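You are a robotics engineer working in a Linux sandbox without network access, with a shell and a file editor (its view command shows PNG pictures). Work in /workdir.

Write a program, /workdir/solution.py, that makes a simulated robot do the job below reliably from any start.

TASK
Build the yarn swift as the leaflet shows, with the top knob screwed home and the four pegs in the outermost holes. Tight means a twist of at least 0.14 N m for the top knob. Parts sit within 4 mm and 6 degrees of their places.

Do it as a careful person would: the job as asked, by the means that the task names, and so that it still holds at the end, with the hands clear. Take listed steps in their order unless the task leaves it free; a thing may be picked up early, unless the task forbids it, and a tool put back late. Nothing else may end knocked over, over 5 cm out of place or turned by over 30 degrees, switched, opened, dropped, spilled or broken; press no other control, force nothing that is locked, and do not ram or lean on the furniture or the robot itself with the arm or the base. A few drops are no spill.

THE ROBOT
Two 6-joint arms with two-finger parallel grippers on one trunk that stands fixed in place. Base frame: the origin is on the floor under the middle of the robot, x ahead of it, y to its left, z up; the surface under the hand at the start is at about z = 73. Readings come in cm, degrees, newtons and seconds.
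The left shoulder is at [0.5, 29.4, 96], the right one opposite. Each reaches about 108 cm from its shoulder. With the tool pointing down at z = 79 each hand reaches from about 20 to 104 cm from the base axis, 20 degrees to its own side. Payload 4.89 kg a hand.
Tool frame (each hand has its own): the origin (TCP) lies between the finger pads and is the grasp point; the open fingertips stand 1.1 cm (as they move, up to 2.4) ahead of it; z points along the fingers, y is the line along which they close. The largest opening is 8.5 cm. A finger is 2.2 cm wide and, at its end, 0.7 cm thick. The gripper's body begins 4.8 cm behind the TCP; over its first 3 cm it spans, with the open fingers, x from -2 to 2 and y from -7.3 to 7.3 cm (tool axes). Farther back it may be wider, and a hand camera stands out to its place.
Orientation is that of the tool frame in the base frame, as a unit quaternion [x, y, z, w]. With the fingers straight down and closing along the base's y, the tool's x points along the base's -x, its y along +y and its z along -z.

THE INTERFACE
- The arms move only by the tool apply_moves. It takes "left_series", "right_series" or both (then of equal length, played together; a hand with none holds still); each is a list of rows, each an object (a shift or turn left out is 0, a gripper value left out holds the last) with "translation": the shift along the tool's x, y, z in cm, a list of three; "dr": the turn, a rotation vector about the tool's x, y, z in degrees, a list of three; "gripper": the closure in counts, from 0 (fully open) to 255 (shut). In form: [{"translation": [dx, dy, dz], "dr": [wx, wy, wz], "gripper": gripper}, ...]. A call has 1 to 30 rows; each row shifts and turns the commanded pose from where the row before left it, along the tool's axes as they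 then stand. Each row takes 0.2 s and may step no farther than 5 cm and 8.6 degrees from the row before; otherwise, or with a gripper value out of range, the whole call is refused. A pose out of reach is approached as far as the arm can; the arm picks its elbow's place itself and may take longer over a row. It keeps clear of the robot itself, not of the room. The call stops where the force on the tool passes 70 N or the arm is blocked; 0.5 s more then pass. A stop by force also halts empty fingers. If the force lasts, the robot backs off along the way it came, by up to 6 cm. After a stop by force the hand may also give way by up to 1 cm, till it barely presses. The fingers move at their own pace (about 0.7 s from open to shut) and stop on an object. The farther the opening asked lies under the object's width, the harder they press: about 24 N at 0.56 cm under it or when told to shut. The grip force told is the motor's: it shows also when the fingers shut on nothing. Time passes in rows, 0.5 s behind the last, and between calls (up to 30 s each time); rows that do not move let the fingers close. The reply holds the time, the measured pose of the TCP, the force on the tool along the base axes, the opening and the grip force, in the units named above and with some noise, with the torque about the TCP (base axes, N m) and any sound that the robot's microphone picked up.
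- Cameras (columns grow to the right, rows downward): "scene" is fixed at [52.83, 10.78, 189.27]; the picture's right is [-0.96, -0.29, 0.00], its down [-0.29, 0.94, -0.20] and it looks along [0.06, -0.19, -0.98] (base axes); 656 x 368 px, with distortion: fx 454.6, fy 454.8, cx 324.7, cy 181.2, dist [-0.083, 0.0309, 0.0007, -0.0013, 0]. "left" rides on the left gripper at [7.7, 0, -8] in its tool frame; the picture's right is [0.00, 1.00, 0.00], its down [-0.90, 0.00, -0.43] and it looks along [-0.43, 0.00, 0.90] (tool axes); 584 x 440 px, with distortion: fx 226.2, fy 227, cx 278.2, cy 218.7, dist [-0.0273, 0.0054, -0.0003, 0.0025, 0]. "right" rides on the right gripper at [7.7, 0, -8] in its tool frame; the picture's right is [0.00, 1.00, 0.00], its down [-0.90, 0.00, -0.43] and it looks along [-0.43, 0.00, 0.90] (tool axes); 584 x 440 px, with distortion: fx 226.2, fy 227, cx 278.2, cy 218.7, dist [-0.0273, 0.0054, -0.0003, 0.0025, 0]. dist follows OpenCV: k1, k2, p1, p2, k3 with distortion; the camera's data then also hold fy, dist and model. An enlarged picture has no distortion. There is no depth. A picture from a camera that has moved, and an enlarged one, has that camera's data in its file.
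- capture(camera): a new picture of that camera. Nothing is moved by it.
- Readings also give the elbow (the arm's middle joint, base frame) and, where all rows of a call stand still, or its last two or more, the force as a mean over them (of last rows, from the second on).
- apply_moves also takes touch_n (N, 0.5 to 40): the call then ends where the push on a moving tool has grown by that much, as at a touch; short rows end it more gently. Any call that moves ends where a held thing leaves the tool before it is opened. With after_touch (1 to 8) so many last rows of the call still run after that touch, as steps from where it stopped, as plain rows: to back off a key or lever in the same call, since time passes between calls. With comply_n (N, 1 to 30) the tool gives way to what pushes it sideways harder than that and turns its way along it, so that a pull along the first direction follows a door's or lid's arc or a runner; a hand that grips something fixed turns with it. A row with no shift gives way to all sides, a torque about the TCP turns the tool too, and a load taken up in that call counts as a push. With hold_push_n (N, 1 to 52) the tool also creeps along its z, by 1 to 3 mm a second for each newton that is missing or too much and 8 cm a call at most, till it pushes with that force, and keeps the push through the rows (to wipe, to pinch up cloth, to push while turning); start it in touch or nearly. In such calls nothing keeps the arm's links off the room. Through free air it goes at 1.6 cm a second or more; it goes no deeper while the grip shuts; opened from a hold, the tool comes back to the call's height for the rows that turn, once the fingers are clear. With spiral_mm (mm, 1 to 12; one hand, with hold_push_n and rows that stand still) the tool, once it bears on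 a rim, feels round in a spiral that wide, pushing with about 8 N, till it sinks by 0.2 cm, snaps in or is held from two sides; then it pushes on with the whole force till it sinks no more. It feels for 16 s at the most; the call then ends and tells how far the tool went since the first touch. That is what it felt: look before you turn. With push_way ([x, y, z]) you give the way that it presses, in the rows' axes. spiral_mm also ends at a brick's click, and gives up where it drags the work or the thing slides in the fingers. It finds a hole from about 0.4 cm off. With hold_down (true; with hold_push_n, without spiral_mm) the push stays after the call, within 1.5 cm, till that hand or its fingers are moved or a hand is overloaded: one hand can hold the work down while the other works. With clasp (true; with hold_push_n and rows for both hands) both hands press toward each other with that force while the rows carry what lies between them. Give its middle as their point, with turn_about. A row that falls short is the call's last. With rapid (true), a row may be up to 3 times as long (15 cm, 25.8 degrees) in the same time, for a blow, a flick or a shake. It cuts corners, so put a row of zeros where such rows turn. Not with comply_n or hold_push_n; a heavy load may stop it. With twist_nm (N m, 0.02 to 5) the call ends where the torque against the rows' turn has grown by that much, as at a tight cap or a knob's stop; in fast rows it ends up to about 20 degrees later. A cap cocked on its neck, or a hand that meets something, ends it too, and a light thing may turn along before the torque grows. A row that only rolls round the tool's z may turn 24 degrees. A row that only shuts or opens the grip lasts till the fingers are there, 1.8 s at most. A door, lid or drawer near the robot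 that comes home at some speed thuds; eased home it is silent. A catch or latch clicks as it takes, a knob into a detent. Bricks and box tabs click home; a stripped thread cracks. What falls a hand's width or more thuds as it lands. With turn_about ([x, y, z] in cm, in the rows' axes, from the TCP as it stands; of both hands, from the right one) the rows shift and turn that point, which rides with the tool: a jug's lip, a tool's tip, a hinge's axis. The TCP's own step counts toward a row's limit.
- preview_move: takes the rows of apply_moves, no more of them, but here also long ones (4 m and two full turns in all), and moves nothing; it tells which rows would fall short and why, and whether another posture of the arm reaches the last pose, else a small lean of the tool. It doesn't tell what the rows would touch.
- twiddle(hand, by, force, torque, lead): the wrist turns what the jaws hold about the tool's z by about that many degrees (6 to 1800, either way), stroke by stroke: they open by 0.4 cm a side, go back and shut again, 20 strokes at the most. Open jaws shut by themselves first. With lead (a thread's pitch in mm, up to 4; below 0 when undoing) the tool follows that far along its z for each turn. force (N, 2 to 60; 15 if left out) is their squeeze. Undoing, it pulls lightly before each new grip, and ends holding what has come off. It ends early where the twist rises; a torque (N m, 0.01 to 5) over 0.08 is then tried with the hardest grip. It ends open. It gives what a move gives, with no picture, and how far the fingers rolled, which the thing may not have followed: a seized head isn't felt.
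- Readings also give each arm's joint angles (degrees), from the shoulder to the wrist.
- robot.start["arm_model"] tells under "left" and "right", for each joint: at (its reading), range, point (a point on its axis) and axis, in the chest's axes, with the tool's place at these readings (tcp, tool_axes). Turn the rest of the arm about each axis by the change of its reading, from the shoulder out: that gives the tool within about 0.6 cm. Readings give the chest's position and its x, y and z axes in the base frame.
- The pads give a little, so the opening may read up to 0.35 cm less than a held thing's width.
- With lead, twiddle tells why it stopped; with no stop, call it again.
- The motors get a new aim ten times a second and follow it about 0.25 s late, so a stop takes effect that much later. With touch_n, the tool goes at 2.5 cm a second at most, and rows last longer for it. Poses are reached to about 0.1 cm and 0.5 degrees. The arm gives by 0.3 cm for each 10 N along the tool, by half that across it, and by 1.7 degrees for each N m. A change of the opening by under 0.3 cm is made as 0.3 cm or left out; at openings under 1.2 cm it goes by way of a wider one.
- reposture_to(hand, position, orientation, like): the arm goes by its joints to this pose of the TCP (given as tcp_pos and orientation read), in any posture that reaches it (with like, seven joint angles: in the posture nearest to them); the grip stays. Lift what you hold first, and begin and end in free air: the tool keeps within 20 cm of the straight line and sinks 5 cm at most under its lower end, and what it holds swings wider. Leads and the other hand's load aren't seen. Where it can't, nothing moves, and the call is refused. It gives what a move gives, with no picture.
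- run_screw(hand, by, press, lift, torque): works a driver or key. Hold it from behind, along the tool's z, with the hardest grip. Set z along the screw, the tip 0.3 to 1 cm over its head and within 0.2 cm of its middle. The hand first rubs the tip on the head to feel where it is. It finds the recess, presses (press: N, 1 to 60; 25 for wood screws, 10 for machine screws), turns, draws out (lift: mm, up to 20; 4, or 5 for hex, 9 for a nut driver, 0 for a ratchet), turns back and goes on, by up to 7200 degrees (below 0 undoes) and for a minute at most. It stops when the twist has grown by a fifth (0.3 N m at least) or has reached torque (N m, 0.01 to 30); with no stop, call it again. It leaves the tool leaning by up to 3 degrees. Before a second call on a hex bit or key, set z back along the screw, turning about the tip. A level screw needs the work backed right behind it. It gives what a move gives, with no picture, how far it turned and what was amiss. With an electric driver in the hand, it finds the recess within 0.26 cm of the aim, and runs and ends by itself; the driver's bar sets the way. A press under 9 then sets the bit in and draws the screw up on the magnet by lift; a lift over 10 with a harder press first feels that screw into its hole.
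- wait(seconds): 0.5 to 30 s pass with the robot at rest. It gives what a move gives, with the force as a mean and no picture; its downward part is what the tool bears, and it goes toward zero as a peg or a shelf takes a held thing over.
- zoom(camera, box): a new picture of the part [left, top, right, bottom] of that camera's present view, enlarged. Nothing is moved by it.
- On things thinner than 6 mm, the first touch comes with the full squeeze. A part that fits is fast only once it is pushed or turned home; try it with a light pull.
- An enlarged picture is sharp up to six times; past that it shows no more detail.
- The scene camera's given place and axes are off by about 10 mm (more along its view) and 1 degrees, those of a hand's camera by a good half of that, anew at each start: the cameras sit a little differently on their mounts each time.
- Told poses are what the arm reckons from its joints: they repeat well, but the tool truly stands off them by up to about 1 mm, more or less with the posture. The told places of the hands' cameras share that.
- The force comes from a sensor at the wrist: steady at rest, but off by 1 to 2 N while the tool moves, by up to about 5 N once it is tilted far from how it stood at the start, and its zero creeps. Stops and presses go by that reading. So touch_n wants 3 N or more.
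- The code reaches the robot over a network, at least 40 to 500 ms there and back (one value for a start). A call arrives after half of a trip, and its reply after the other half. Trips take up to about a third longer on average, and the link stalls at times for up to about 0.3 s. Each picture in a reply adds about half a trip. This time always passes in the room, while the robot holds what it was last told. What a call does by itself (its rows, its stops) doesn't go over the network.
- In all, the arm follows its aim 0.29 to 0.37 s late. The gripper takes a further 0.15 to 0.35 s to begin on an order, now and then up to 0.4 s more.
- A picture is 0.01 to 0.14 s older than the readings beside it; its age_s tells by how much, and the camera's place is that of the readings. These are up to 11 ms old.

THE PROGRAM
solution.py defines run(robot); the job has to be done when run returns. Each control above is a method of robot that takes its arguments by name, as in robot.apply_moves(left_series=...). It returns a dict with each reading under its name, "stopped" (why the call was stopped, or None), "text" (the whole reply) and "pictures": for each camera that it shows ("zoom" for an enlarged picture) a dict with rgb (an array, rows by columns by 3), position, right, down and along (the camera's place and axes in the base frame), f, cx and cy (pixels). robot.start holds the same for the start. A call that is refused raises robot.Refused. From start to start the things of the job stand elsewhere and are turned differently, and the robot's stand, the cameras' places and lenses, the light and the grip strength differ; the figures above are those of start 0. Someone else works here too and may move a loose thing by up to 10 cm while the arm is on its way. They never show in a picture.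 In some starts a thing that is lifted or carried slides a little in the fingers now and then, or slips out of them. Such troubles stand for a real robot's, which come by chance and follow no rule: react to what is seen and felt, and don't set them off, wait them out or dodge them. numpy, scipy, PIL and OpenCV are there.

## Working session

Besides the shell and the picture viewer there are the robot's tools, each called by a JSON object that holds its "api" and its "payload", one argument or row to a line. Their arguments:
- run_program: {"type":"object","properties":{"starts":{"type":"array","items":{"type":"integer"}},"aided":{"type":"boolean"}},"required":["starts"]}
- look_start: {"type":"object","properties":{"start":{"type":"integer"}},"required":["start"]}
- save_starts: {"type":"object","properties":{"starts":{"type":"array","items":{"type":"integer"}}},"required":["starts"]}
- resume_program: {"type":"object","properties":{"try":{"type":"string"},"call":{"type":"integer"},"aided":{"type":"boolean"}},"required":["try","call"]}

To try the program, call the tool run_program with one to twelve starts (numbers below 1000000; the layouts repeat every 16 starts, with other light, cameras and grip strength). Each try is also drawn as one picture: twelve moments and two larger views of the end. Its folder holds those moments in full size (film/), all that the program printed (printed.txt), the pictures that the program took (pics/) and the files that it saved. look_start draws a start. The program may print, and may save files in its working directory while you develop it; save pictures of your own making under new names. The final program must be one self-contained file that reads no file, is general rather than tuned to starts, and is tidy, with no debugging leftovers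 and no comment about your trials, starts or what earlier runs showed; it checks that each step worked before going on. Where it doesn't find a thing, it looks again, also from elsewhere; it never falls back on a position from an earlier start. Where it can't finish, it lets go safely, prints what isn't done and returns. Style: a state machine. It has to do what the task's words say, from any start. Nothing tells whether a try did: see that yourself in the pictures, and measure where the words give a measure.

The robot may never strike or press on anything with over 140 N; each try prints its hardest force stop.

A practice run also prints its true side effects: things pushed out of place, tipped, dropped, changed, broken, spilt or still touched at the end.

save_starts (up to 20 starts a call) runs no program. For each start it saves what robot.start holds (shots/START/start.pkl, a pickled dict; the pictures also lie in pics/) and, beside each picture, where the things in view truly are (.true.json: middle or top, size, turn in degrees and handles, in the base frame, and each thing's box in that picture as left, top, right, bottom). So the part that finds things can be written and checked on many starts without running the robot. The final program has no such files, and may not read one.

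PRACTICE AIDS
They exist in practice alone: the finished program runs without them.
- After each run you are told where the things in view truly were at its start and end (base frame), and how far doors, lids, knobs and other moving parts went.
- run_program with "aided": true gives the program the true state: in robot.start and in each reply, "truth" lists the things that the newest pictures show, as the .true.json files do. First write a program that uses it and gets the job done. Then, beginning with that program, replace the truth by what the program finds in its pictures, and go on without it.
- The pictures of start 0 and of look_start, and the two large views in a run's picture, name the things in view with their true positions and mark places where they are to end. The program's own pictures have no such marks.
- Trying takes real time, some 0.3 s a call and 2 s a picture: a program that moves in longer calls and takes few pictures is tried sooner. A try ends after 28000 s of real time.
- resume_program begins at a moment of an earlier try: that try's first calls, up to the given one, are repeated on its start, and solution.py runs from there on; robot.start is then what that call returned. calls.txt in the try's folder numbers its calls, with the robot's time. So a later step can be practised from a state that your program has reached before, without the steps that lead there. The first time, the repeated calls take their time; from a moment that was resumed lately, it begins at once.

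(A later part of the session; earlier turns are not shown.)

```bash
cd /workdir && ls && ls dev && wc -l src/*.py && cat dev/mk.sh && ls runs 2>/dev/null | tail -20
```

```text
dev
pics
runs
shots
solution.py
src
start0
both.sh
cal_a.pkl
cal_a.txt
cal_b.pkl
cal_b.txt
clean.py
e1.py
e2.py
e3.py
e4.py
e5.py
e6.py
e7.py
e8.py
final.py
hook.py
keep
lay.py
layouts.pkl
lib0.py
lib1.py
m.png
m1.png
m2.png
mk.sh
mkres.py
mock.py
mock3.py
mockdbg.py
mont.py
mounts.pkl
o0.txt
o1.txt
o_a.txt
o_b.txt
ov.py
ov0.png
ov1.png
pm.py
probe2.pkl
replay.py
rf0.pkl
rf1.pkl
src_018
src_032
src_033
src_035
src_046
src_050
src_053
stress.py
sub.py
sv.py
t1.py
t10.py
t11.py
t12.py
t13.py
t14.py
t15.py
t16.py
t17.py
t18.py
t19.py
t2.py
t20.py
t21.py
t22.py
t23.py
t24.py
t25.py
t26.py
t27.py
t3.py
t30.py
t31.py
t32.py
t33.py
t34.py
t35.py
t4.py
t40.py
t41.py
t42.py
t43.py
t44.py
t45.py
t46.py
t47.py
t48.py
t49.py
t5.py
t50.py
t51.py
t6.py
t7.py
t8.py
t9.py
tr.sh
u1.py
u2.py
u3.py
u4.py
u5.py
u6.py
u7.py
vt.py
   111 src/a_head.py
   310 src/b_shapes.py
   354 src/c_vision.py
   226 src/d_hand.py
   585 src/e_plan.py
   382 src/f_look.py
   480 src/g_build.py
  2448 total
#!/bin/bash
cd /workdir; cat src/[a-g]_*.py > dev/final.py
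if [ "$1" = final ]; then cp dev/final.py solution.py; else cat dev/final.py dev/hook.py > solution.py; fi
python -c "import solution" && rm -rf __pycache__
050_start201
050_start202
050_start205
050_start206
050_start207
051_start192
052_start192
053_start192
054_start208
054_start209
054_start210
054_start211
054_start212
054_start214
054_start215
054_start217
054_start219
054_start220
054_start221
054_start222
```

```bash
cd /workdir && cat src/e_plan.py
```

```text
# ---------------------------------------------------------------- the parts and the room

AIR = TABLE + 14.5
HANDS_APART = 14.0
PAST_BLOCKS = 52.5  # the least angle to the washer's two blocks at which the pads miss their corners
CELLS = lattice(np.arange(0, 170), np.arange(-110, 160), [TABLE]).reshape(170, 270, 3)


@dataclass(eq=False)
class Part:
    """A part of the kit. It first meets its base entry cm above its seat there.

    misses are the directions along which the fingers have failed to close on it.
    """
    name: str
    shape: Shape
    base: "Part" = None
    seat: np.ndarray = None
    entry: float = 0.0
    pose: np.ndarray = None
    last_pose: np.ndarray = None
    placed: bool = False
    fast: bool = False
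    misses: list = field(default_factory=list)

    @property
    def middle(self):
        return apply(self.pose, self.shape.height / 2 * UP)

    @property
    def lies_flat(self):
        return self.shape is WASHER and self.middle[2] < TABLE + 1.5

    @property
    def rolls(self):
        return isinstance(self.shape, Lathe) and 45 < lean(self.pose) < 135

    def lose(self):
        if self.pose is not None:
            self.last_pose = self.pose
        self.shape, self.pose, self.placed = self.shape.upright, None, False

    def goal(self):
        """Its upright pose below the point where it enters the base as that stands now."""
        return levelled(self.base.pose @ self.seat @ shift(z=self.entry)) @ shift(z=-self.entry)

    def level_goal(self):
        """Its pose when the base, which may rock on the axle, lies level."""
        return levelled(self.base.pose) @ self.seat

    def offset(self):
        """Its pose relative to its seat."""
        return inv(spun_like(self.shape, self.base.pose @ self.seat, self.pose)) @ self.pose

    def seated(self):
        """Whether it sits in its place or, if it is the knob or a peg, has been started there."""
        if self.base is None or self.shape.quarters:
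            return False
        raised, askew = {KNOB: (0.8, 8), PEG: (TENON, 15)}.get(self.shape, (0.25, 8))
        offset = self.offset()
        return (norm(offset[:2, 3]) < 0.3 and abs(offset[2, 3]) < raised
                and lean(offset) < askew and abs(heading(offset)) < 6)


def kit():
    """The parts in the order of the leaflet; the pegs of one arm follow each other."""
    foot = Part("foot", FOOT)

    def on_axle(name, shape, height, yaw=0):
        return Part(name, shape, foot, level(height * UP, yaw), AXLE_TOP - height)

    lower = on_axle("lower arm", LOWER_ARM, 4.6, 45)
    upper = Part("upper arm", UPPER_ARM, lower, turn("z", 90), lower.entry)
    pegs = [Part(f"peg in the {arm.name}", PEG, arm, shift(x, 0, arm.shape.height - TENON), TENON)
            for arm in (lower, upper) for x in (PEG_CIRCLE, -PEG_CIRCLE)]
    return [foot, on_axle("cross foot", CROSS, 0, 90), on_axle("spacer", SPACER, 2.0),
            on_axle("washer", WASHER, 4.2), lower, upper, on_axle("knob", KNOB, 6.4), *pegs]


def grounded(foot):
    """A pose of the foot, stood on the table on its pads."""
    return level((*foot[:2, 3], TABLE + 0.2), heading(foot))


def spins(shape):
    """The turns about its axis that leave a shape as it was."""
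    return turn("z", np.arange(0, 360, 180 if isinstance(shape, Bar) else 15))


def spokes(poses, radii, yaw):
    """For each pose, points at the radii along four spokes that begin at yaw."""
    return apply(poses, np.vstack(apply(turn("z", yaw + np.arange(0, 360, 90)), np.outer(radii, (1, 0, 0)))))


def spun_like(shape, pose, other):
    """A pose, spun as far as its shape allows to match another."""
    angle = heading(inv(pose) @ other @ turn("z", 90)) - 90
    return pose @ turn("z", 180 * round(angle / 180) if isinstance(shape, Bar) else angle)


def squared(shape, hold):
    """A hold as the flat pads leave it: the part in their middle, with its y along theirs."""
    y = np.array([0.0, np.sign(hold[1, 1]) if isinstance(shape, Bar) else -1.0, 0.0])
    z = unit(hold[:3, 2] * [1, 0, 1])
    waist = apply(hold, shape.waist * UP) * [1, 0, 1]
    return frame(waist, np.column_stack([np.cross(y, z), y, z])) @ shift(z=-shape.waist)


def slant(tools):
    return 180 - lean(tools)


def grasps(shape, pose, offsets, stand=None):
    """Tool poses that take a part, each with its pitch to the part and a cost for a poor hold.

    A bar is taken at one of the offsets from its middle, best with that under the camera.
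    The fingers reach well below a washer on its stand only where they close past the blocks.
    """
    floor = lowest(shape, pose) + 0.2
    if isinstance(shape, Bar):
        x, z, yaw, pitch = lattice(np.outer(offsets, (-1, 1)).ravel(), [shape.waist],
                                   (0, 180), np.arange(-40, 41, 10)).T
        costs = 0.5 * ((x < 0) != (yaw == 0)) + 0.5 * (np.abs(x) - min(offsets))
    else:
        if shape is WASHER:
            pose = levelled(pose) if lean(pose) < 6 else pose
            floor -= 0.5 if floor > TABLE + 1.5 else 0.3
        pose = spun_like(shape, pose, level((0, 0, 0), bearing(pose[:3, 2]) if lean(pose) > 5 else 0))
        x, z, yaw, pitch = lattice([0], shape.waists, np.arange(0, 360, 15), np.arange(-140, 141, 10)).T
        costs = 3.0 * (shape is PEG) * (pitch > 10)
        costs += np.where(z == shape.waist, 0, np.where(np.abs(pitch) < 40, np.inf, 0.7))
        if stand is not None:
            pose = level(pose[:3, 3], heading(stand) + PAST_BLOCKS)
            past = np.abs(wrap(yaw + PAST_BLOCKS, 180)) >= PAST_BLOCKS
            costs += 8.0 * ~past + (pitch / 20) ** 2
            floor -= 0.4 * past
    tip = fingertip(shape.width)
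    contacts = pose @ tool_pose(np.column_stack([x, 0 * x, z]), yaw, pitch)
    tools = contacts @ shift(z=shape.depth - tip)
    tools[:, 2, 3] += np.maximum(floor - lowest(gripper(shape.width)[0], tools), 0)
    x, y, z = (inv(tools) @ contacts)[:, :3, 3].T
    fine = (np.abs(x) < 0.9) & (np.abs(y) < 0.3) & (z < tip - 0.25) & (slant(tools) < 56) & (costs < np.inf)
    return tools[fine], pitch[fine], (costs + (pitch / 50) ** 2)[fine]


def cheapest(bounds, cost):
    """The index and value of the least cost(index), which is never under bounds[index]."""
    best, least = None, np.inf
    for index in np.argsort(bounds):
        if bounds[index] >= least:
            break
        value = cost(index)
        if value < least:
            best, least = index, value
    return best, least


@dataclass
class Grasp:
    """A way to take a part, planned for the pose that it had then; without a hand, there is none."""
    part: Part
    hand: Hand = None
    tool: np.ndarray = None
    opening: float = 0.0
    cost: float = np.inf
    pose: np.ndarray = None
    way_out: np.ndarray = None

    def aim(self):
        """The tool's pose for the part as it lies now."""
        shape = self.part.shape
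        tool = spun_like(shape, self.part.pose, self.pose) @ inv(self.pose) @ self.tool
        return tool if isinstance(shape, Bar) else frame(tool[:3, 3], self.tool[:3, :3])


class Room:
    """What stands where, and the ways that the hands can take between it."""

    def __init__(self, robot):
        self.link = Link(robot)
        self.hands = [Hand(self.link, side) for side in ("left", "right")]
        self.parts = kit()
        self.foot, self.arm = self.parts[0], self.parts[4]
        self.fixtures = []
        self.table = self.area = self.bare = None
        self.random = np.random.default_rng(0)

    def other(self, hand):
        return self.hands[hand is self.hands[0]]

    def nearest_hand(self, point):
        return min(self.hands, key=lambda hand: hand.span(point))

    def things(self, *without):
        return self.fixtures + [(part.shape, part.pose) for part in self.parts
                                if part.pose is not None and part not in without
                                and not (part.placed and self.foot.pose is None)]

    def missing(self, shape=None):
        return [part for part in self.parts if part.pose is None and shape in (None, part.shape)]

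    def loose(self):
        return [part for part in self.parts[1:] if part.pose is not None and not part.placed]

    def stand_under(self, part):
        """The pose of the stand if the part is the washer and rests on it, else None."""
        return next((pose for shape, pose in self.fixtures
                     if (shape, part.shape) == (STAND, WASHER) and gap(pose, part.pose) < 0.7), None)

    def riders(self, part):
        """The placed parts that go along with the foot or, turning on the axle, with an arm."""
        if part is self.foot:
            return [each for each in self.parts[1:] if each.placed]
        if part.placed and part.shape in ARMS:
            return [each for each in self.parts
                    if each.placed and each is not part and each.shape in (*ARMS, PEG)]
        return []

    def put(self, part, pose):
        """Notes where a part is, and with it its riders."""
        before = part.last_pose if part.pose is None else part.pose
        if self.riders(part):
            pose = spun_like(part.shape, pose, before)
            change = levelled(pose) @ inv(levelled(before))
            change[2, 3] = 0
            for rider in self.riders(part):
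                rider.pose = change @ rider.pose
        part.pose = pose

    def clearance(self, points, *without):
        """How far points are from the known things; below zero inside one."""
        return np.min([shape.distance(apply(inv(pose), points))
                       for shape, pose in self.things(*without)], 0)

    def vacant(self, shape, poses, *without):
        """In which poses a thing would not be in the place of a known one."""
        return (self.clearance(apply(poses, shape.probes), *without) > 0).mean(-1) > 0.7

    def drift(self):
        """How far the arms are turned on the axle from where the leaflet shows them."""
        return wrap(heading(self.arm.pose) - heading(self.arm.level_goal()), 180)

    def about_axle(self, angle):
        centre = frame(self.foot.pose[:3, 3])
        return centre @ turn("z", angle) @ inv(centre)

    def swings(self):
        """Some angles by which the arms can be turned without meeting anything; the first is none."""
        yield 0
        things = self.things(self.foot, *self.riders(self.foot))
        for angle in (-self.drift(), 45, -45, 25, -25) if self.arm.placed else ():
            sweep = self.about_axle(np.linspace(0, angle, 12))
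            if abs(angle) > 10 and all(separation(part.shape, sweep @ part.pose, things).min() > 0.5
                                       for part in (self.arm, *self.riders(self.arm))):
                yield angle

    @contextmanager
    def supposing(self, swing):
        """Reckons for the while with the arms so turned, and afterwards with all as it was."""
        poses = [part.pose for part in self.parts]
        if swing:
            self.put(self.arm, self.about_axle(swing) @ self.arm.pose)
        yield
        for part, pose in zip(self.parts, poses):
            part.pose = pose

    def slack(self, hand, tools, opening, things, other_tool):
        """For each pose, the room to spare around the gripper and the arm."""
        fingers, body = gripper(opening)
        balls = hand.posture(tools).balls
        others = self.other(hand).posture(other_tool[None]).balls[0]
        between = norm(balls[:, :, None] - others, axis=-1) - BALL_RADII[:, None] - BALL_RADII
        links = [(shape.distance(apply(inv(pose), balls[:, 4:])) - shape.berth).min(1) - 7
                 for shape, pose in things]
        return np.min([separation(fingers, tools, things) - 0.1, separation(body, tools, things) - 0.2,
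                       lowest(body, tools) - TABLE - 1.7, balls[:, 4:, 2].min(1) - TABLE - 10,
                       between.min((1, 2)) - 1.5, *links], 0)

    def strain(self, hand, tools):
        """How awkward each pose is for the arm; endless where it can't be taken."""
        posture = hand.posture(tools)
        cost = ((slant(tools) / 30) ** 2 + (np.maximum(48 - posture.bend, 0) / 15) ** 2
                + (np.maximum(np.abs(posture.roll) - 130, 0) / 30) ** 2)
        return np.where(posture.possible(6) & (slant(tools) < 72), cost, np.inf)

    def crowding(self, hand, tool, opening, things, other_tool=None, margin=3):
        """A cost for too little room at a pose and on the way down to it."""
        tools = above(tool, (0, 1.5, 3.5, 6, 9))
        other_tool = self.other(hand).rest if other_tool is None else other_tool
        slack = self.slack(hand, tools, opening, things, other_tool).min()
        fine = slack > 0.05 * (margin - 3) and hand.posture(tools).possible(margin).all()
        return 2 * max(1.5 - slack, 0) ** 2 if fine else np.inf

    def placing(self, hand, part, hold, goals):
        """The best tool pose that sets a part so held at one of the goals, and its cost.

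        Before the part is in the hand, a margin allows for its sitting a little otherwise.
        """
        tools, things = goals @ inv(hold), self.things(part)
        opening, margin = part.shape.width + FINGER_PLAY, 0 if hand.part else 9
        strains = self.strain(hand, tools)
        if hand.part:
            strains += np.abs(wrap(heading(tools) - heading(hand.pose))) / 600
        else:
            strains[slant(tools) > 62] = np.inf
        index, cost = cheapest(strains, lambda k: strains[k] + self.crowding(
            hand, shift(z=0.7) @ tools[k], opening, things, margin=margin))
        return None if index is None else tools[index], cost

    def ways_out(self, part):
        """Level shifts after which a part can be lifted past the arms of the swift, the shortest first."""
        shape, start = part.shape, shift(z=0.4) @ part.pose
        arms = [(arm.shape, arm.pose) for arm in self.parts if arm.placed and arm.shape in ARMS]

        def clear(first, last, things):
            return separation(shape, frame(np.linspace(first, last, 16)) @ start, things).min() > 0.1

        if lowest(shape, part.pose) > TABLE + 4 or clear(0 * UP, 8 * UP, arms):
            return [0 * UP]
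        ways = np.vstack(apply(turn("z", np.arange(0, 360, 20)), np.outer(np.arange(2, 13, 2), (1, 0, 0))))
        return sorted((way for way in ways if clear(0 * UP, way, self.things(part))
                       and all(clear(end, end + 8 * UP, arms) for end in (way, way - unit(way)))), key=norm)

    def way_out(self, hand, part, tool, ways):
        """The first of the ways out that the hand has room for, if there is one."""
        def roomy(way):
            return all(self.crowding(hand, step @ tool, part.shape.width, self.things(part)) < np.inf
                       for step in frame(np.linspace(0.4 * UP, way + 0.4 * UP, 6)))

        return next((way for way in ways[:12] if not way.any() or roomy(way)), None)

    def grasp(self, part, goals=None, hands=None, square=False, offsets=(4.4, 6.5, 9.0),
              other_tool=None, also=()):
        """The best way to take a part and, if there are goals, to bring it to one of them.

        With square, the tool has to point along the part's axis.
        """
        shape, things, best = part.shape, self.things(part) + list(also), Grasp(part)
        stand = self.stand_under(part)
        things = [thing for thing in things if thing[1] is not stand]
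        tools, pitches, costs = grasps(shape, part.pose, offsets, stand)
        ways = [0 * UP] if part.placed or part is self.foot else self.ways_out(part)
        if len(tools) == 0 or not ways:
            return best
        costs += 2 * sum((tools[:, :3, 1] @ way) ** 10 for way in part.misses)
        holds = np.array([squared(shape, hold) for hold in inv(tools) @ part.pose])
        for hand, (play, surcharge) in product(hands or self.hands, ((1.6, 0.0), (0.9, 0.6), (0.5, 3.0))):
            opening = round(shape.width + play, 1)
            own = costs + surcharge + self.strain(hand, tools) + np.where(square & (pitches != 0), np.inf, 0)
            own += np.abs(hand.posture(tools).roll) / 600
            bounds = own.copy()
            if goals is not None:
                ends = (goals @ inv(holds)[:, None]).reshape(-1, 4, 4)
                bounds += self.strain(hand, ends).reshape(len(tools), -1).min(1)

            def cost(k):
                if separation(gripper(opening)[1], tools[k:k + 1], [(shape, part.pose)])[0] < 0.3:
                    return np.inf
                total = own[k] + self.crowding(hand, tools[k], opening, things, other_tool)
                if goals is not None and total < np.inf:
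                    total += self.placing(hand, part, holds[k], goals)[1]
                if total < np.inf and self.way_out(hand, part, tools[k], ways) is None:
                    return np.inf
                return total

            index, total = cheapest(np.where(bounds < best.cost, bounds, np.inf), cost)
            if total < best.cost:
                way = self.way_out(hand, part, tools[index], ways)
                best = Grasp(part, hand, tools[index], opening, total, part.pose, way)
        return best

    def carrying_grasp(self, part):
        """The best way to take a part and bring it to its place, or a rolled bar to the other hand."""
        if part.shape.quarters:
            return self.grasp(part, offsets=(HANDS_APART / 2, 9.0))
        return self.grasp(part, part.goal() @ spins(part.shape), square=part.shape is KNOB)

    def shifting_grasp(self, part):
        """The best way to take a part and put it down elsewhere, upright if that can be done."""
        found = (self.grasp(part, places) for places in self.resting_places(part))
        return next((grasp for grasp in found if grasp.hand), Grasp(part))

    def dragging(self, part):
        """How the shut fingertips, set on a low part, can draw it away from what hems it in.

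        Returns the touch, as a grasp, and a stroke that ends before the part can roll out from under it.
        """
        shape, things, plans = part.shape, self.things(part), {}
        heights = apply(part.pose, shape.hull)[:, 2]
        way, lead, flip, pitch = lattice(np.arange(0, 360, 15), (-0.6, 0, 0.4), (0, 180), (-15, 0, 15)).T
        ways = apply(turn("z", way), (1, 0, 0))
        strokes = 2 * (0.9 - lead)[:, None] * ways
        tips = (*part.middle[:2], heights.max() - 0.2) + lead[:, None] * ways
        tools = tool_pose(tips, way + flip, pitch) @ shift(z=-fingertip(0))
        room = sum(separation(shape, frame(share * strokes) @ part.pose, things) for share in (0.3, 0.7))
        room += 0.3 * np.minimum(self.inside(self.bare, part.middle + strokes), 4)
        costs = (pitch / 8) ** 2 - 3 * room + self.random.uniform(0, 1, len(tools))
        for hand in self.hands if heights.min() < TABLE + 1.2 and heights.max() < TABLE + 5 else ():
            own = costs + self.strain(hand, tools)
            index, cost = cheapest(own, lambda k: own[k] + 0.2 * sum(
                self.crowding(hand, tool, 0, things) for tool in (tools[k], frame(strokes[k]) @ tools[k])))
            if index is not None:
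                plans[cost] = Grasp(part, hand, tools[index], 0, cost, part.pose), strokes[index]
        if not plans:
            raise Setback(f"no hand can take the {part.name}")
        return plans[min(plans)]

    def meeting(self, giver):
        """How a rolled bar is passed to the other hand, which takes it a quarter turn nearer upright.

        Returns the giver's tool pose, the bar's form after the turn, and the taker's hold on that.
        """
        part, taker, things = giver.part, self.other(giver), self.things(giver.part)
        spots = CELLS[::8, ::8][self.inside(self.table, CELLS[::8, ::8]) > 8] + 21 * UP
        places, yaws = lattice(np.arange(len(spots)), np.arange(0, 360, 30)).T
        x = inv(giver.hold)[0, 3]
        x -= HANDS_APART * np.sign(x)
        plans = {}
        for way in {1: [-1], 2: [-1, 1], 3: [1]}[part.shape.quarters]:
            form = rolled(part.shape.upright, (part.shape.quarters + way) % 4)
            hold = inv(tool_pose((x, 0, form.waist), 180 * (x > 0))
                       @ shift(z=form.depth - fingertip(form.width)))
            bars = level(spots[places.astype(int)], yaws) @ turn("x", 45 * way)
            gives, takes = bars @ inv(giver.hold), bars @ part.shape.roll @ inv(hold @ form.roll)
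            own = self.strain(giver, gives) + self.strain(taker, takes)
            own += norm(bars[:, :3, 3] - part.middle, axis=1) / 30
            own[separation(part.shape, bars, things) < 4] = np.inf
            index, cost = cheapest(own, lambda k: (
                own[k] + self.crowding(giver, gives[k], giver.opening, things, takes[k], 9)
                + self.crowding(taker, takes[k], form.width + 2, things, gives[k], 9)))
            if index is not None:
                plans[cost] = gives[index], form, hold
        if not plans:
            raise Setback(f"there is no room to turn the {part.name} over")
        return plans[min(plans)]

    def allot_pegs(self):
        """Shares the loose pegs out among the free holes so that one hand reaches both with ease."""
        pegs = [part for part in self.loose() if part.shape is PEG]

        def stretch(peg, pose):
            ends = np.array([peg.level_goal()[:3, 3], pose[:3, 3]])
            return max(min(hand.span(ends).max() for hand in self.hands) - 75, 0) ** 2

        poses = min(permutations([peg.pose for peg in pegs]),
                    key=lambda order: sum(map(stretch, pegs, order)))
        for peg, pose in zip(pegs, poses):
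            peg.pose = pose

    def route(self, hand, target, detours=(0, 15, 30)):
        """The lowest clear way to a pose: up, across and down; None if there is none.

        Where the straight way across is barred, it is bent toward the arm's base by a detour.
        """
        start, part, things = hand.pose, hand.part, self.things(hand.part)
        step, other_tool = 2.5 if part else 4.0, self.other(hand).pose
        floor = TABLE + 4.5 if part and not self.missing(PEG) else AIR - 0.3
        best, most = None, -0.2
        if self.slack(hand, target[None], hand.opening, things, other_tool)[0] < most:
            return None
        for detour, height in product(detours, np.arange(min(start[2, 3], target[2, 3]), 122, 2.5)):
            up, over = (shift(z=max(height - pose[2, 3], 0)) @ pose for pose in (start, target))
            across = np.array([up, *hand.path(up, over, step, detour)])
            path = np.vstack([hand.path(start, up, step), across[1:], hand.path(over, target, step)])
            solids = [(shape, across) for shape in gripper(hand.opening)]
            solids += [(part.shape, across @ hand.hold)] if part else []
            possible = hand.posture(path).possible(0)
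            if (min(lowest(*solid).min() for solid in solids) > floor
                    and possible[np.argmax(possible):].all()
                    and (not part or separation(*solids[-1], things).min() > 2.0)):
                slack = self.slack(hand, across, hand.opening, things, other_tool).min()
                if slack > most:
                    best, most = path, slack
                if most > 1.5:
                    break
        return best

    def go(self, hand, target):
        path = self.route(hand, target)
        if path is None:
            raise Setback(f"the {hand.side} hand has no clear way")
        hand.follow(path)
        if gap(hand.pose, target) > 1.5:
            raise Setback(f"the {hand.side} hand fell short")

    def park(self, hand):
        if not hand.parked:
            self.go(hand, hand.rest)

    def make_way(self, hand):
        """Parks the other hand unless it is holding something."""
        if not self.other(hand).part:
            self.park(self.other(hand))

    def inside(self, area, points):
        """How far points lie inside an area of the table, which is given as a mask over CELLS."""
        depth = cv2.distanceTransform(area.astype(np.uint8), cv2.DIST_L2, 5)
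        depth -= cv2.distanceTransform((~area).astype(np.uint8), cv2.DIST_L2, 5)
        index = np.clip(np.rint(points - CELLS[0, 0])[..., :2], 0, np.array(area.shape) - 1).astype(int)
        return depth[index[..., 0], index[..., 1]]

    def room_faults(self, feet):
        """For each pose of the foot, by how many cm in all the finished swift would lack room."""
        def lacking(needed, values):
            return np.maximum(needed - values.min(1), 0)

        faults = 2 * lacking(3.5, self.inside(self.bare, spokes(feet, np.arange(2, 12, 3), 0)))
        faults += 0.3 * lacking(1.5, self.inside(self.table, spokes(feet, [PEG_CIRCLE], 45)))
        arms = spokes(feet, np.arange(8, 22, 3), 45)[..., :2]
        later = [(part.shape, part.pose) for part in self.loose() if part.shape in (UPPER_ARM, KNOB, PEG)]
        for shape, pose in later + self.fixtures[:1]:
            outline = KDTree(apply(pose, shape.hull)[:, :2])
            faults += lacking(5 if shape is UPPER_ARM else 8, outline.query(arms)[0])
        return faults

    def reach_faults(self, feet):
        """For each pose of the foot, by how many cm in all the hands would fall short of the work."""
        def beyond(limit, spans):
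            return np.maximum(spans - limit, 0)

        holes = np.array([hand.span(spokes(feet, [PEG_CIRCLE], 45)) for hand in self.hands])
        holes = np.maximum(holes, 121 - holes)  # nearer than 27 is as bad as farther than 94
        axle = np.array([hand.span(feet[:, :3, 3]) for hand in self.hands])
        pairs = np.maximum(holes[0], np.roll(holes[1], 2, axis=1))
        faults = beyond(94, np.minimum(pairs[:, :2], pairs[:, 2:])).sum(1)
        for part in self.loose():
            limit = 96 if isinstance(part.shape, Bar) or part.shape is PEG else 85
            fetch = np.array([[hand.span(part.middle)] for hand in self.hands])
            bring = holes.max(2) if part.shape is PEG else axle
            faults += (0.5 * beyond(limit, bring) + beyond(limit + 5, fetch)).min(0)
        return faults

    def best_site(self):
        """The foot's pose if the swift can be built there, else a better one close by."""
        now = levelled(self.foot.pose)
        moves = lattice(*[np.arange(-22, 23, 2)] * 2, np.arange(-25, 26, 5))
        feet = level(now[:3, 3] + moves * [1, 1, 0], heading(now) + moves[:, 2])
        effort = norm(moves * [1, 1, 0.3], axis=1)
        faults = self.room_faults(feet) + self.reach_faults(feet)
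        return feet[np.argmin(faults + 1.0 * (effort > 0) + 0.1 * effort)]

    def resting_places(self, part):
        """Sets of poses in which a part can be put down: upright ones, then ones on its side."""
        shape, yaws = part.shape, turn("z", np.arange(0, 360, 30))
        sets = [] if shape is PEG else [yaws]
        sides = [lying(shape)] if shape in (SPACER, KNOB, PEG) else []
        if shape is KNOB:
            sides.append(tipped(KNOB, 95, KNOB.radius))
        sets += [np.vstack(yaws[:, None] @ side @ turn("z", (0, 180))) for side in sides]
        return list(filter(len, (self.free_places(part, ways) for ways in sets)))

    def free_places(self, part, ways):
        """Poses in these stances on the bare table, the nearest to both arms first."""
        spots = CELLS[::4, ::4][self.bare[::4, ::4]]
        spots = spots[self.inside(self.bare, spots) > 4]
        spans = np.max([hand.span(spots) for hand in self.hands], 0)
        places = np.empty((0, 4, 4))
        for spot in spots[np.argsort(spans + 0.3 * norm(spots - part.middle, axis=1))]:
            poses = frame(spot) @ ways
            poses = poses[self.inside(self.bare, apply(poses, part.shape.hull)).min(1) > 3]
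            places = np.vstack([places, poses[separation(part.shape, poses, self.things(part)) > 4.9]])
            if len(places) > 5 * len(ways):
                break
        return places

    def setting_down(self, hand):
        """A tool pose that puts the held part down, if possible where it can be taken to its place."""
        part = hand.part

        def handy(pose):
            with self.supposing(0):
                part.pose = pose
                return part.base is None or part.base.pose is None or self.carrying_grasp(part).hand

        sets = self.resting_places(part)
        best = [pose for places in sets[:1] for pose in islice(filter(handy, places), 12)]
        collars = [pose @ spin for shape, pose in self.fixtures for spin in spins(PEG)
                   if shape is COLLAR and part.shape is PEG]
        for goals in filter(len, (best, *sets, collars)):
            tool, _ = self.placing(hand, part, squared(part.shape, hand.hold), np.array(goals))
            if tool is not None:
                return tool
        raise Setback(f"the {part.name} can't be put down as it is held")
```

```bash
cd /workdir && cat src/f_look.py
```

```text
# ---------------------------------------------------------------- looking and handling

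SIGHT = unit(np.array([-0.3, 0.0, 0.95]))
KIN = (FEET, ARMS, (SPACER, KNOB), (WASHER,), (PEG,))


def frame_size(shape):
    """The cm that a picture of a shape has to take in to each side of its middle."""
    return max(shape.radius, shape.height / 2) * 0.9 + 3


class Bench(Room):
    """Finds and measures the parts with the cameras, and takes hold of them."""

    def __init__(self, robot):
        super().__init__(robot)
        self.overview, self.searches = [], 0

    def view(self, hand, point, half):
        picture = self.link.zoom(hand.side, hand.box_around(point, half))
        return View(picture, hand.mount, [solid for each in self.hands for solid in each.solids()])

    def tour(self, hand, point, distance, slants):
        """Brings the camera to look at a point from each slant in turn, from different sides."""
        self.make_way(hand)
        yaws, pitches = lattice(np.arange(0, 360, 15), np.arange(-40, 61, 10)).T
        tools = tool_pose(np.zeros((len(yaws), 3)), yaws, pitches)
        rays = tools[:, :3, :3] @ SIGHT
        tools[:, :3, 3] = point - distance * rays - tools[:, :3, :3] @ CAMERA[:3, 3]
        low = np.minimum(*[lowest(solid, tools) for solid in gripper(hand.opening)])
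        tools[:, :3, 3] -= rays * (np.maximum(AIR - low, 0) / -rays[:, 2])[:, None]
        slack = self.slack(hand, tools, hand.opening, self.things(hand.part), self.other(hand).pose)
        costs = self.strain(hand, tools) / 2 + self.random.uniform(0, 0.3, len(tools))
        costs[slack < 2] = np.inf
        sights = point - np.multiply.outer(np.arange(2, 24), rays)
        for shape, pose in self.things() + self.other(hand).solids():
            if shape.distance(apply(inv(pose), point)) > 1:
                costs += 1.5 * (shape.distance(apply(inv(pose), sights)) < 0.5).any(0)
        rolls = hand.posture(tools).roll
        for wanted in slants:
            turning = np.abs(rolls - hand.posture(hand.pose[None]).roll) / 150
            total = costs + turning + ((np.degrees(np.arccos(-rays[:, 2])) - wanted) / 10) ** 2
            order = [index for index in np.argsort(total)[:60] if total[index] < np.inf]
            for detours, index in [*product([(0,)], order[:20]), *product([(15, 30)], order)]:
                path = self.route(hand, tools[index], detours)
                if path is not None:
                    break
            else:
                raise Setback(f"the {hand.side} camera can't get a view")
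            hand.follow(path)
            apart = np.degrees(np.arccos(np.clip(rays @ rays[index], -1, 1)))
            costs += (np.maximum(36 - apart, 0) / 8) ** 2
            yield

    def look(self, hand, point, halves, distance=26, slants=(32, 32)):
        return [self.view(hand, point, half)
                for _ in self.tour(hand, point, distance, slants) for half in halves]

    def look_at(self, hand, shape, pose):
        half = frame_size(shape)
        return self.look(hand, apply(pose, shape.height / 2 * UP), [half], max(26, 1.4 * half))

    def take_overview(self):
        self.overview += [View(self.link.zoom("scene"))]
        self.overview += [View(self.link.zoom(hand.side), hand.mount) for hand in self.hands]

    def map_room(self):
        """Finds the table, the leaflet on it and the wall behind it in the overview.

        table is what is surely table top; area also takes in the corners that things may hide.
        """
        green = np.any([view.has("green", CELLS) for view in self.overview], 0).astype(np.uint8)
        green = cv2.morphologyEx(green, cv2.MORPH_OPEN, np.ones((5, 5), np.uint8))
        joined = cv2.dilate(green, np.ones((15, 15), np.uint8))
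        count, labels, stats, _ = cv2.connectedComponentsWithStats(joined)
        if count < 2:
            raise Setback("the table is not to be seen")
        cells = cv2.findNonZero(green * (labels == 1 + np.argmax(stats[1:, cv2.CC_STAT_AREA])))
        self.table = cv2.fillConvexPoly(0 * green, cv2.convexHull(cells), 1) > 0
        outline = cv2.minAreaRect(cells)
        self.area = cv2.fillConvexPoly(0 * green, cv2.boxPoints(outline).astype(np.int32), 1) > 0
        leaflet = find_leaflet(self.overview, CELLS[::2, ::2][self.table[::2, ::2]])
        back = heading(leaflet) + 90
        back += wrap(-outline[2] - back, 90)
        wall = turn("z", back) @ shift(x=apply(turn("z", -back), CELLS[self.table])[:, 0].max())
        self.fixtures = [(LEAFLET, leaflet), (WALL, wall)]

    def map_stand(self):
        """Notes the two blocks that the washer rests on; they are in line with the row of pegs."""
        upright = [part for part in self.loose() if lean(part.pose) < 15]
        pegs = np.array([part.pose[:2, 3] for part in upright if part.shape is PEG])
        for part in upright:
            if part.shape is WASHER and not part.lies_flat and len(pegs) > 1:
                row = np.linalg.svd(pegs - pegs.mean(0))[2][0]
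                self.fixtures.append((STAND, level(part.pose[:3, 3], bearing(row) + 90)))

    def map_bare_table(self, hand):
        """Notes where the table is free of everything but the foot."""
        views = self.look(hand, self.foot.middle, [60], 40, (18, 18))
        covered = np.all([view.has("red", CELLS, True) | view.has("pale", CELLS, True) for view in views], 0)
        own = FOOT.distance(apply(inv(self.foot.pose), CELLS + UP)) < 1.5
        self.bare = (self.inside(self.table, CELLS) > 2) & (own | ~covered)
        self.bare &= LEAFLET.distance(apply(inv(self.fixtures[0][1]), CELLS + UP)) > 2

    def patches(self, colour):
        """The middles of patches of a colour in the overview that no known part accounts for."""
        cells = CELLS[self.area] + 1.5 * UP
        shown = [cells[view.has(colour, cells)] for view in self.overview]
        cells = np.unique(np.vstack([points[~view.hides(points, self.fixtures[:1])]
                                     for view, points in zip(self.overview, shown)]), axis=0)
        while True:
            for shape, pose in self.things():
                cells = cells[shape.distance(apply(inv(pose), cells)) > 3.5]
            if len(cells) < 3:
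                return
            groups = KDTree(cells).query_ball_point(cells, 14)
            middle = cells[max(groups, key=len)].mean(0)
            cells = cells[norm(cells - middle, axis=1) > 16]
            yield middle

    def circle_foot(self, hand, spot):
        """Fits one of the two feet near a spot, and the camera's mount, to views from all round."""
        views = self.look(hand, spot, [24], 38, [18])
        result = best_fit(home_in(shape, guess, views) for shape in FEET
                          for guess in likely_poses(shape, views, spots_around(spot, 16, 0.8), 3))
        if result.likeness < 0.45:
            return []
        middle = apply(result.pose, UP)
        for _ in self.tour(hand, middle, 27, (25, 30, 30, 5, 40)):
            views.append(self.view(hand, apply(result.pose, UP), 14))
            result = best_fit(fit_mount(Fit(shape, result.pose, result.mount), views) for shape in FEET)
        return [result] + [fit_mount(Fit(shape, guess), views) for shape in FEET
                           for guess in likely_poses(shape, views, spots_around(middle, 4, 0.8), 1)]

    def calibrate(self, hand):
        """Learns how the hand's camera truly sits."""
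        best = best_fit([])
        for spot in sorted(list(self.patches("red"))[:5], key=hand.span):
            if best.quality < 0.63:
                best = best_fit([best, *self.circle_foot(hand, spot)])
        if best.quality < 0.55:
            raise Setback(f"the {hand.side} camera could not be calibrated")
        hand.mount, hand.calibrated = hand.mount @ best.mount, True

    def places_to_look(self):
        """Where the missing parts were last, where their colours show, and then the whole table."""
        for part in self.missing():
            if part.pose is None and part.last_pose is not None:
                yield part.last_pose[:3, 3] * [1, 1, 0] + (TABLE + 1.5) * UP
        if any(part.last_pose is not None for part in self.missing()):
            for hand in self.hands:
                self.park(hand)
            self.overview = []
            self.take_overview()
        for colour in ("brass", "red", "pale"):
            for spot in self.patches(colour):
                if not any(part.shape.colour == colour for part in self.missing()):
                    break
                yield spot
        sweep = CELLS[::28, ::28][self.area[::28, ::28]] + 1.5 * UP
        yield from (spot for spot in sweep if min(hand.span(spot) for hand in self.hands) < 100)

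    def search(self):
        """Looks for the missing parts until all are found or no place is left."""
        self.searches += 1
        if self.foot.pose is None and self.riders(self.foot):
            self.find_swift()
        for spot in self.places_to_look() if self.missing() else ():
            hand = min(self.hands, key=lambda each: each.span(spot) - 40 * bool(each.part))
            try:
                views = self.look(hand, spot, [25], 38, (20, 30, 30))
                for upset, shape in product((False, True), (*FEET, *ARMS, WASHER, PEG, SPACER, KNOB)):
                    if self.missing(shape) and (not upset or self.may_be_upset(shape)):
                        self.find(hand, shape, spot, views, upset)
            except Setback as setback:
                print(f"While searching: {setback}.")
            if not self.missing():
                return

    def may_be_upset(self, shape):
        """Small parts may lie anyhow from the start; long ones only once they have been disturbed."""
        return shape.extent < 5 or self.searches > 1

    def plausible(self, find, views):
        """Whether a missing part could rest so: in a free place, on the table or on something.

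        A bar that would lie mostly hidden is only a likeness of what hides it.
        """
        shape, pose, things = find.shape, find.pose, self.things()
        height = lowest(shape, pose) - TABLE
        hidden = np.mean([view.hides(apply(pose, shape.probes), things) for view in views])
        return (self.missing(shape) and self.vacant(shape, pose) and height > -0.6
                and (height < 2.2 or separation(shape, pose[None], things)[0] < 0.5)
                and (hidden < 0.7 or not isinstance(shape, Bar)))

    def find(self, hand, shape, spot, views, upset):
        """Takes a close look at whatever resembles a shape in views of the table around a spot."""
        spots = spots_around(spot, 24, 1.6 * shape.blur, SURFACES + (SWIFT_TOPS if upset else []))
        spots = spots[self.inside(self.area, spots) > -4]
        spots = spots[(self.clearance(spots + max(shape.height / 2, 0.6) * UP) > 0.4)
                      & ((spots[:, 2] <= SURFACES[-1]) | (self.clearance(spots) < 0.4))]
        guesses = likely_poses(shape, views, spots, len(self.missing(shape)) + 5, upset)
        finds = [home_in(shape, guess, views, self.things()) for guess in guesses]
        enough = 0.3 if upset and shape.extent > 5 else 0.36
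        for rough in sorted(finds, key=lambda each: -each.likeness):
            if rough.likeness > enough and self.plausible(rough, views):
                self.identify(hand, rough)

    def identify(self, hand, rough):
        """Tells from close by which part a find is, and how it lies."""
        views, things = self.look_at(hand, rough.shape, rough.pose), self.things()
        kin = next(kin for kin in KIN if rough.shape in kin)
        fits = [home_in(shape, rough.pose, views, things) for shape in kin]
        best = best_fit(fits)
        if self.may_be_upset(rough.shape) and (best.quality < 0.68 or not self.missing(best.shape)):
            if isinstance(rough.shape, Bar):
                fits += [home_in(rough.shape, guess, views, things)
                         for guess in likely_rolls(rough.shape, best.pose, views)]
            elif rough.shape is not PEG:
                spots = spots_around(apply(rough.pose, rough.shape.height / 2 * UP), 1.6, 0.4,
                                     [*SURFACES, lowest(rough.shape, rough.pose)])
                fits += [home_in(shape, guess, views, things) for shape in kin
                         for guess in likely_poses(shape, views, spots, 6, upset=True, apart=False)]

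        def merit(each):
            """Where two likenesses are much the same, a missing part wins, and one that is upright."""
            return each.likeness + 0.04 * bool(self.missing(each.shape)) - 0.02 * (lean(each.pose) > 45)

        best = max(fits, key=merit)
        if not self.plausible(best, views):
            return
        part = self.missing(best.shape)[0]
        unmoved = part.last_pose is not None and gap(part.last_pose, best.pose) < 0.5
        if min(best.quality, best.likeness) > (FAIR if unmoved else GOOD):
            part.shape, pose = as_it_lies(best.shape, best.pose)
            self.put(part, pose)

    def refit(self, part, views, reach=0.5):
        """Measures a part again near where it was; it is lost if the last view doesn't bear that out."""
        shape, things = part.shape, self.things(part)
        guesses, spread = [part.pose], FREE
        if part is self.foot:
            guesses, spread = [levelled(part.pose)], FLAT
        elif part.placed and shape in ARMS:
            seated = frame((*part.pose[:2, 3], part.level_goal()[2, 3]), part.pose[:3, :3])
            guesses, spread = [seated, levelled(seated)], ROCKING
        result = best_fit(fit(shape, guess, views, things, spread, reach) for guess in guesses)
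        if result.likeness < 0.6:
            guesses = [fit(shape, guesses[-1], views, things, spread, 1.5).pose]
            if not part.placed:
                guesses.append(home_in(shape, result.pose, views, things).pose)
            result = best_fit([result, *(fit(shape, guess, views, things, spread) for guess in guesses)])
        latest = fit(shape, result.pose, views[-1:], things, SNUG, 0.15)
        if min(result.quality, latest.quality) < FAIR:
            (self.foot if part.placed and shape is not PEG else part).lose()
            raise Setback(f"the {part.name} is not where it was")
        self.put(part, result.pose)
        return result

    def refit_base(self, part, views):
        """Measures what a held part goes on. Along the lower arm, the foot shows best where the axle is."""
        self.refit(part.base, views)
        if part.shape is UPPER_ARM:
            lower = part.base.pose
            self.refit(self.foot, views)
            part.base.pose = lower @ shift(x=(inv(levelled(lower)) @ self.foot.pose)[0, 3])

    def inspect(self, hand, part):
        """Measures a part that should be on the swift, in or above its seat."""
        shape = part.shape
        views = self.look(hand, part.goal()[:3, 3] + shape.height / 2 * UP, (20, 7.5), 27, (40, 40))
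        self.refit(part.base, views)
        last = part.last_pose if part.pose is None else part.pose
        things, seat = self.things(part), spun_like(shape, part.goal(), last)
        result = best_fit(fit(shape, shift(z=height) @ guess, views, things, reach=0.5)
                          for guess in (last, seat) for height in ((0, 0.5, 1.0) if shape is PEG else (0,)))
        if result.quality < 0.6:
            heights, yaws = lattice(np.arange(0, part.entry, 0.25),
                                    np.arange(-90, 90) if isinstance(shape, Bar) else [0]).T
            poses = seat @ level(np.outer(heights, UP), yaws)
            guess = likeliest(shape, np.array([seat, *poses[self.vacant(shape, poses, part)]]), views, 0.15)
            result = best_fit([result, fit(shape, guess, views, things)])
        if result.quality < 0.6 and isinstance(shape, Bar):
            guess = likeliest(shape, perches(seat), views, 0.4)
            result = best_fit([result, home_in(shape, guess, views, things)])
        colour = max(view.has(shape.colour, apply(result.pose, shape.probes)).mean() for view in views)
        if result.quality < GOOD or colour < 0.5 or not self.vacant(shape, result.pose, part):
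            part.lose()
            raise Setback(f"the {part.name} is not on the swift")
        part.pose = result.pose

    def find_move(self, bars, views, reach):
        """The shift and turn that bring a pair of crossed bars to where the views show them."""
        centre = frame(bars[0].pose[:3, 3])
        shifts = frame(spots_around((0, 0), reach, 0.6, [0]))
        moves = np.vstack([shifts @ centre @ spin @ inv(centre) for spin in turn("z", np.arange(-46, 47, 2))])
        for bar in bars:
            probes = apply(moves, apply(bar.pose, bar.shape.probes))
            moves = moves[np.mean([view.has("red", probes).mean(1) for view in views], 0) > 0.4]
        if len(moves) == 0:
            self.foot.lose()
            raise Setback("the swift is not to be seen")
        scores = sum(edge_scores(bar.shape, moves @ bar.pose, view, 0.4) for bar in bars for view in views)
        return moves[np.argmax(scores)]

    def find_swift(self):
        """Finds the begun swift again after it has been shifted or its arms have turned."""
        foot, last = self.foot, self.foot.last_pose
        hand = min(self.hands, key=lambda each: each.span(last[:3, 3]) + 30 * bool(each.part))
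        self.put(foot, grounded(last))
        views = self.look(hand, last[:3, 3] + 4 * UP, [24], 40, (20, 20))
        feet = [foot] + [part for part in self.parts if part.placed and part.shape is CROSS]
        arms = [part for part in self.parts if part.placed and part.shape in ARMS]
        if arms:
            self.put(foot, self.find_move(arms, views, 15) @ foot.pose)
            self.refit(arms[0], views)
            found = arms[0].pose
            self.put(foot, self.find_move(feet, views, 0.6) @ foot.pose)
            self.put(arms[0], found)
        else:
            self.put(foot, self.find_move(feet, views, 15) @ foot.pose)
        self.put(foot, grounded(self.refit(foot, views).pose))

    def refit_hold(self, hand, views):
        """Measures how the held part sits in the fingers, where it may have slid or swung."""
        part, tool = hand.part, hand.pose
        shape, things = part.shape, self.things(part)
        guess = tool @ squared(shape, hand.hold)
        result = fit(shape, guess, views, things, PINCHED, 0.5)
        if result.quality < 0.6:
            x, z, swing = lattice(*[np.arange(-2, 2.1, 0.2)] * 2, np.arange(-30, 31, 2)).T
            pivot = shift(z=fingertip(shape.width) - shape.depth)
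            slides = frame(np.column_stack([x, 0 * x, z]))
            poses = tool @ slides @ pivot @ turn("y", swing) @ inv(tool @ pivot) @ guess
            scores = sum(edge_scores(shape, poses, view, 0.15) for view in views)
            result = best_fit([result] + [fit(shape, poses[index], views, things, PINCHED, 0.4)
                                          for index in np.argsort(-scores)[:40:8]])
        if result.quality < FAIR:
            raise Setback(f"the {part.name} can't be made out in the fingers")
        hand.hold, part.pose = inv(tool) @ result.pose, result.pose
        return result

    def views_of_work(self, hand):
        """Pictures of the held part where it will meet its base, by the other hand too if it is there."""
        part, other = hand.part, self.other(hand)
        point = part.pose[:3, 3] - 0.8 * UP
        views = [] if other.parked else [self.view(other, point, 8)]
        return views + [self.view(hand, point, half)
                        for half in (17, 6 if isinstance(part.shape, Bar) else 4.5)]

    def approach(self, grasp, views):
        """Brings the hand close over a part for a last look, and returns its aim from there.

        The views show where the part lay.
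        """
        hand, part = grasp.hand, grasp.part
        self.make_way(hand)
        hand.grip(grasp.opening)
        hover = above(grasp.aim(), 3.5)
        low = min(lowest(solid, hover) for solid in gripper(grasp.opening))
        self.go(hand, shift(z=max(AIR - low, 0)) @ hover)
        if low < AIR and hand.feel(hover, 0.8):
            part.lose()
            raise Setback(f"something is in the way above the {part.name}")
        hand.settle(hover)
        self.refit(part, [*views, self.view(hand, part.middle, frame_size(part.shape))])
        hand.settle(above(grasp.aim(), 3.5))
        return grasp.aim()

    def take(self, grasp, views):
        """Closes the hand on a part."""
        hand, part, shape = grasp.hand, grasp.part, grasp.part.shape
        tool = self.approach(grasp, views)
        flat = part.lies_flat
        if not (hand.reach_down(tool, flat) and hand.close_on(shape, weigh=shape is WASHER and not flat)):
            part.misses.append(tool[:3, 1])
            hand.move(above(tool, 3.5))
            raise Setback(f"the fingers missed the {part.name}")
        hand.part, hand.hold = part, squared(shape, inv(hand.pose) @ part.pose)
        hand.track_part()
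```

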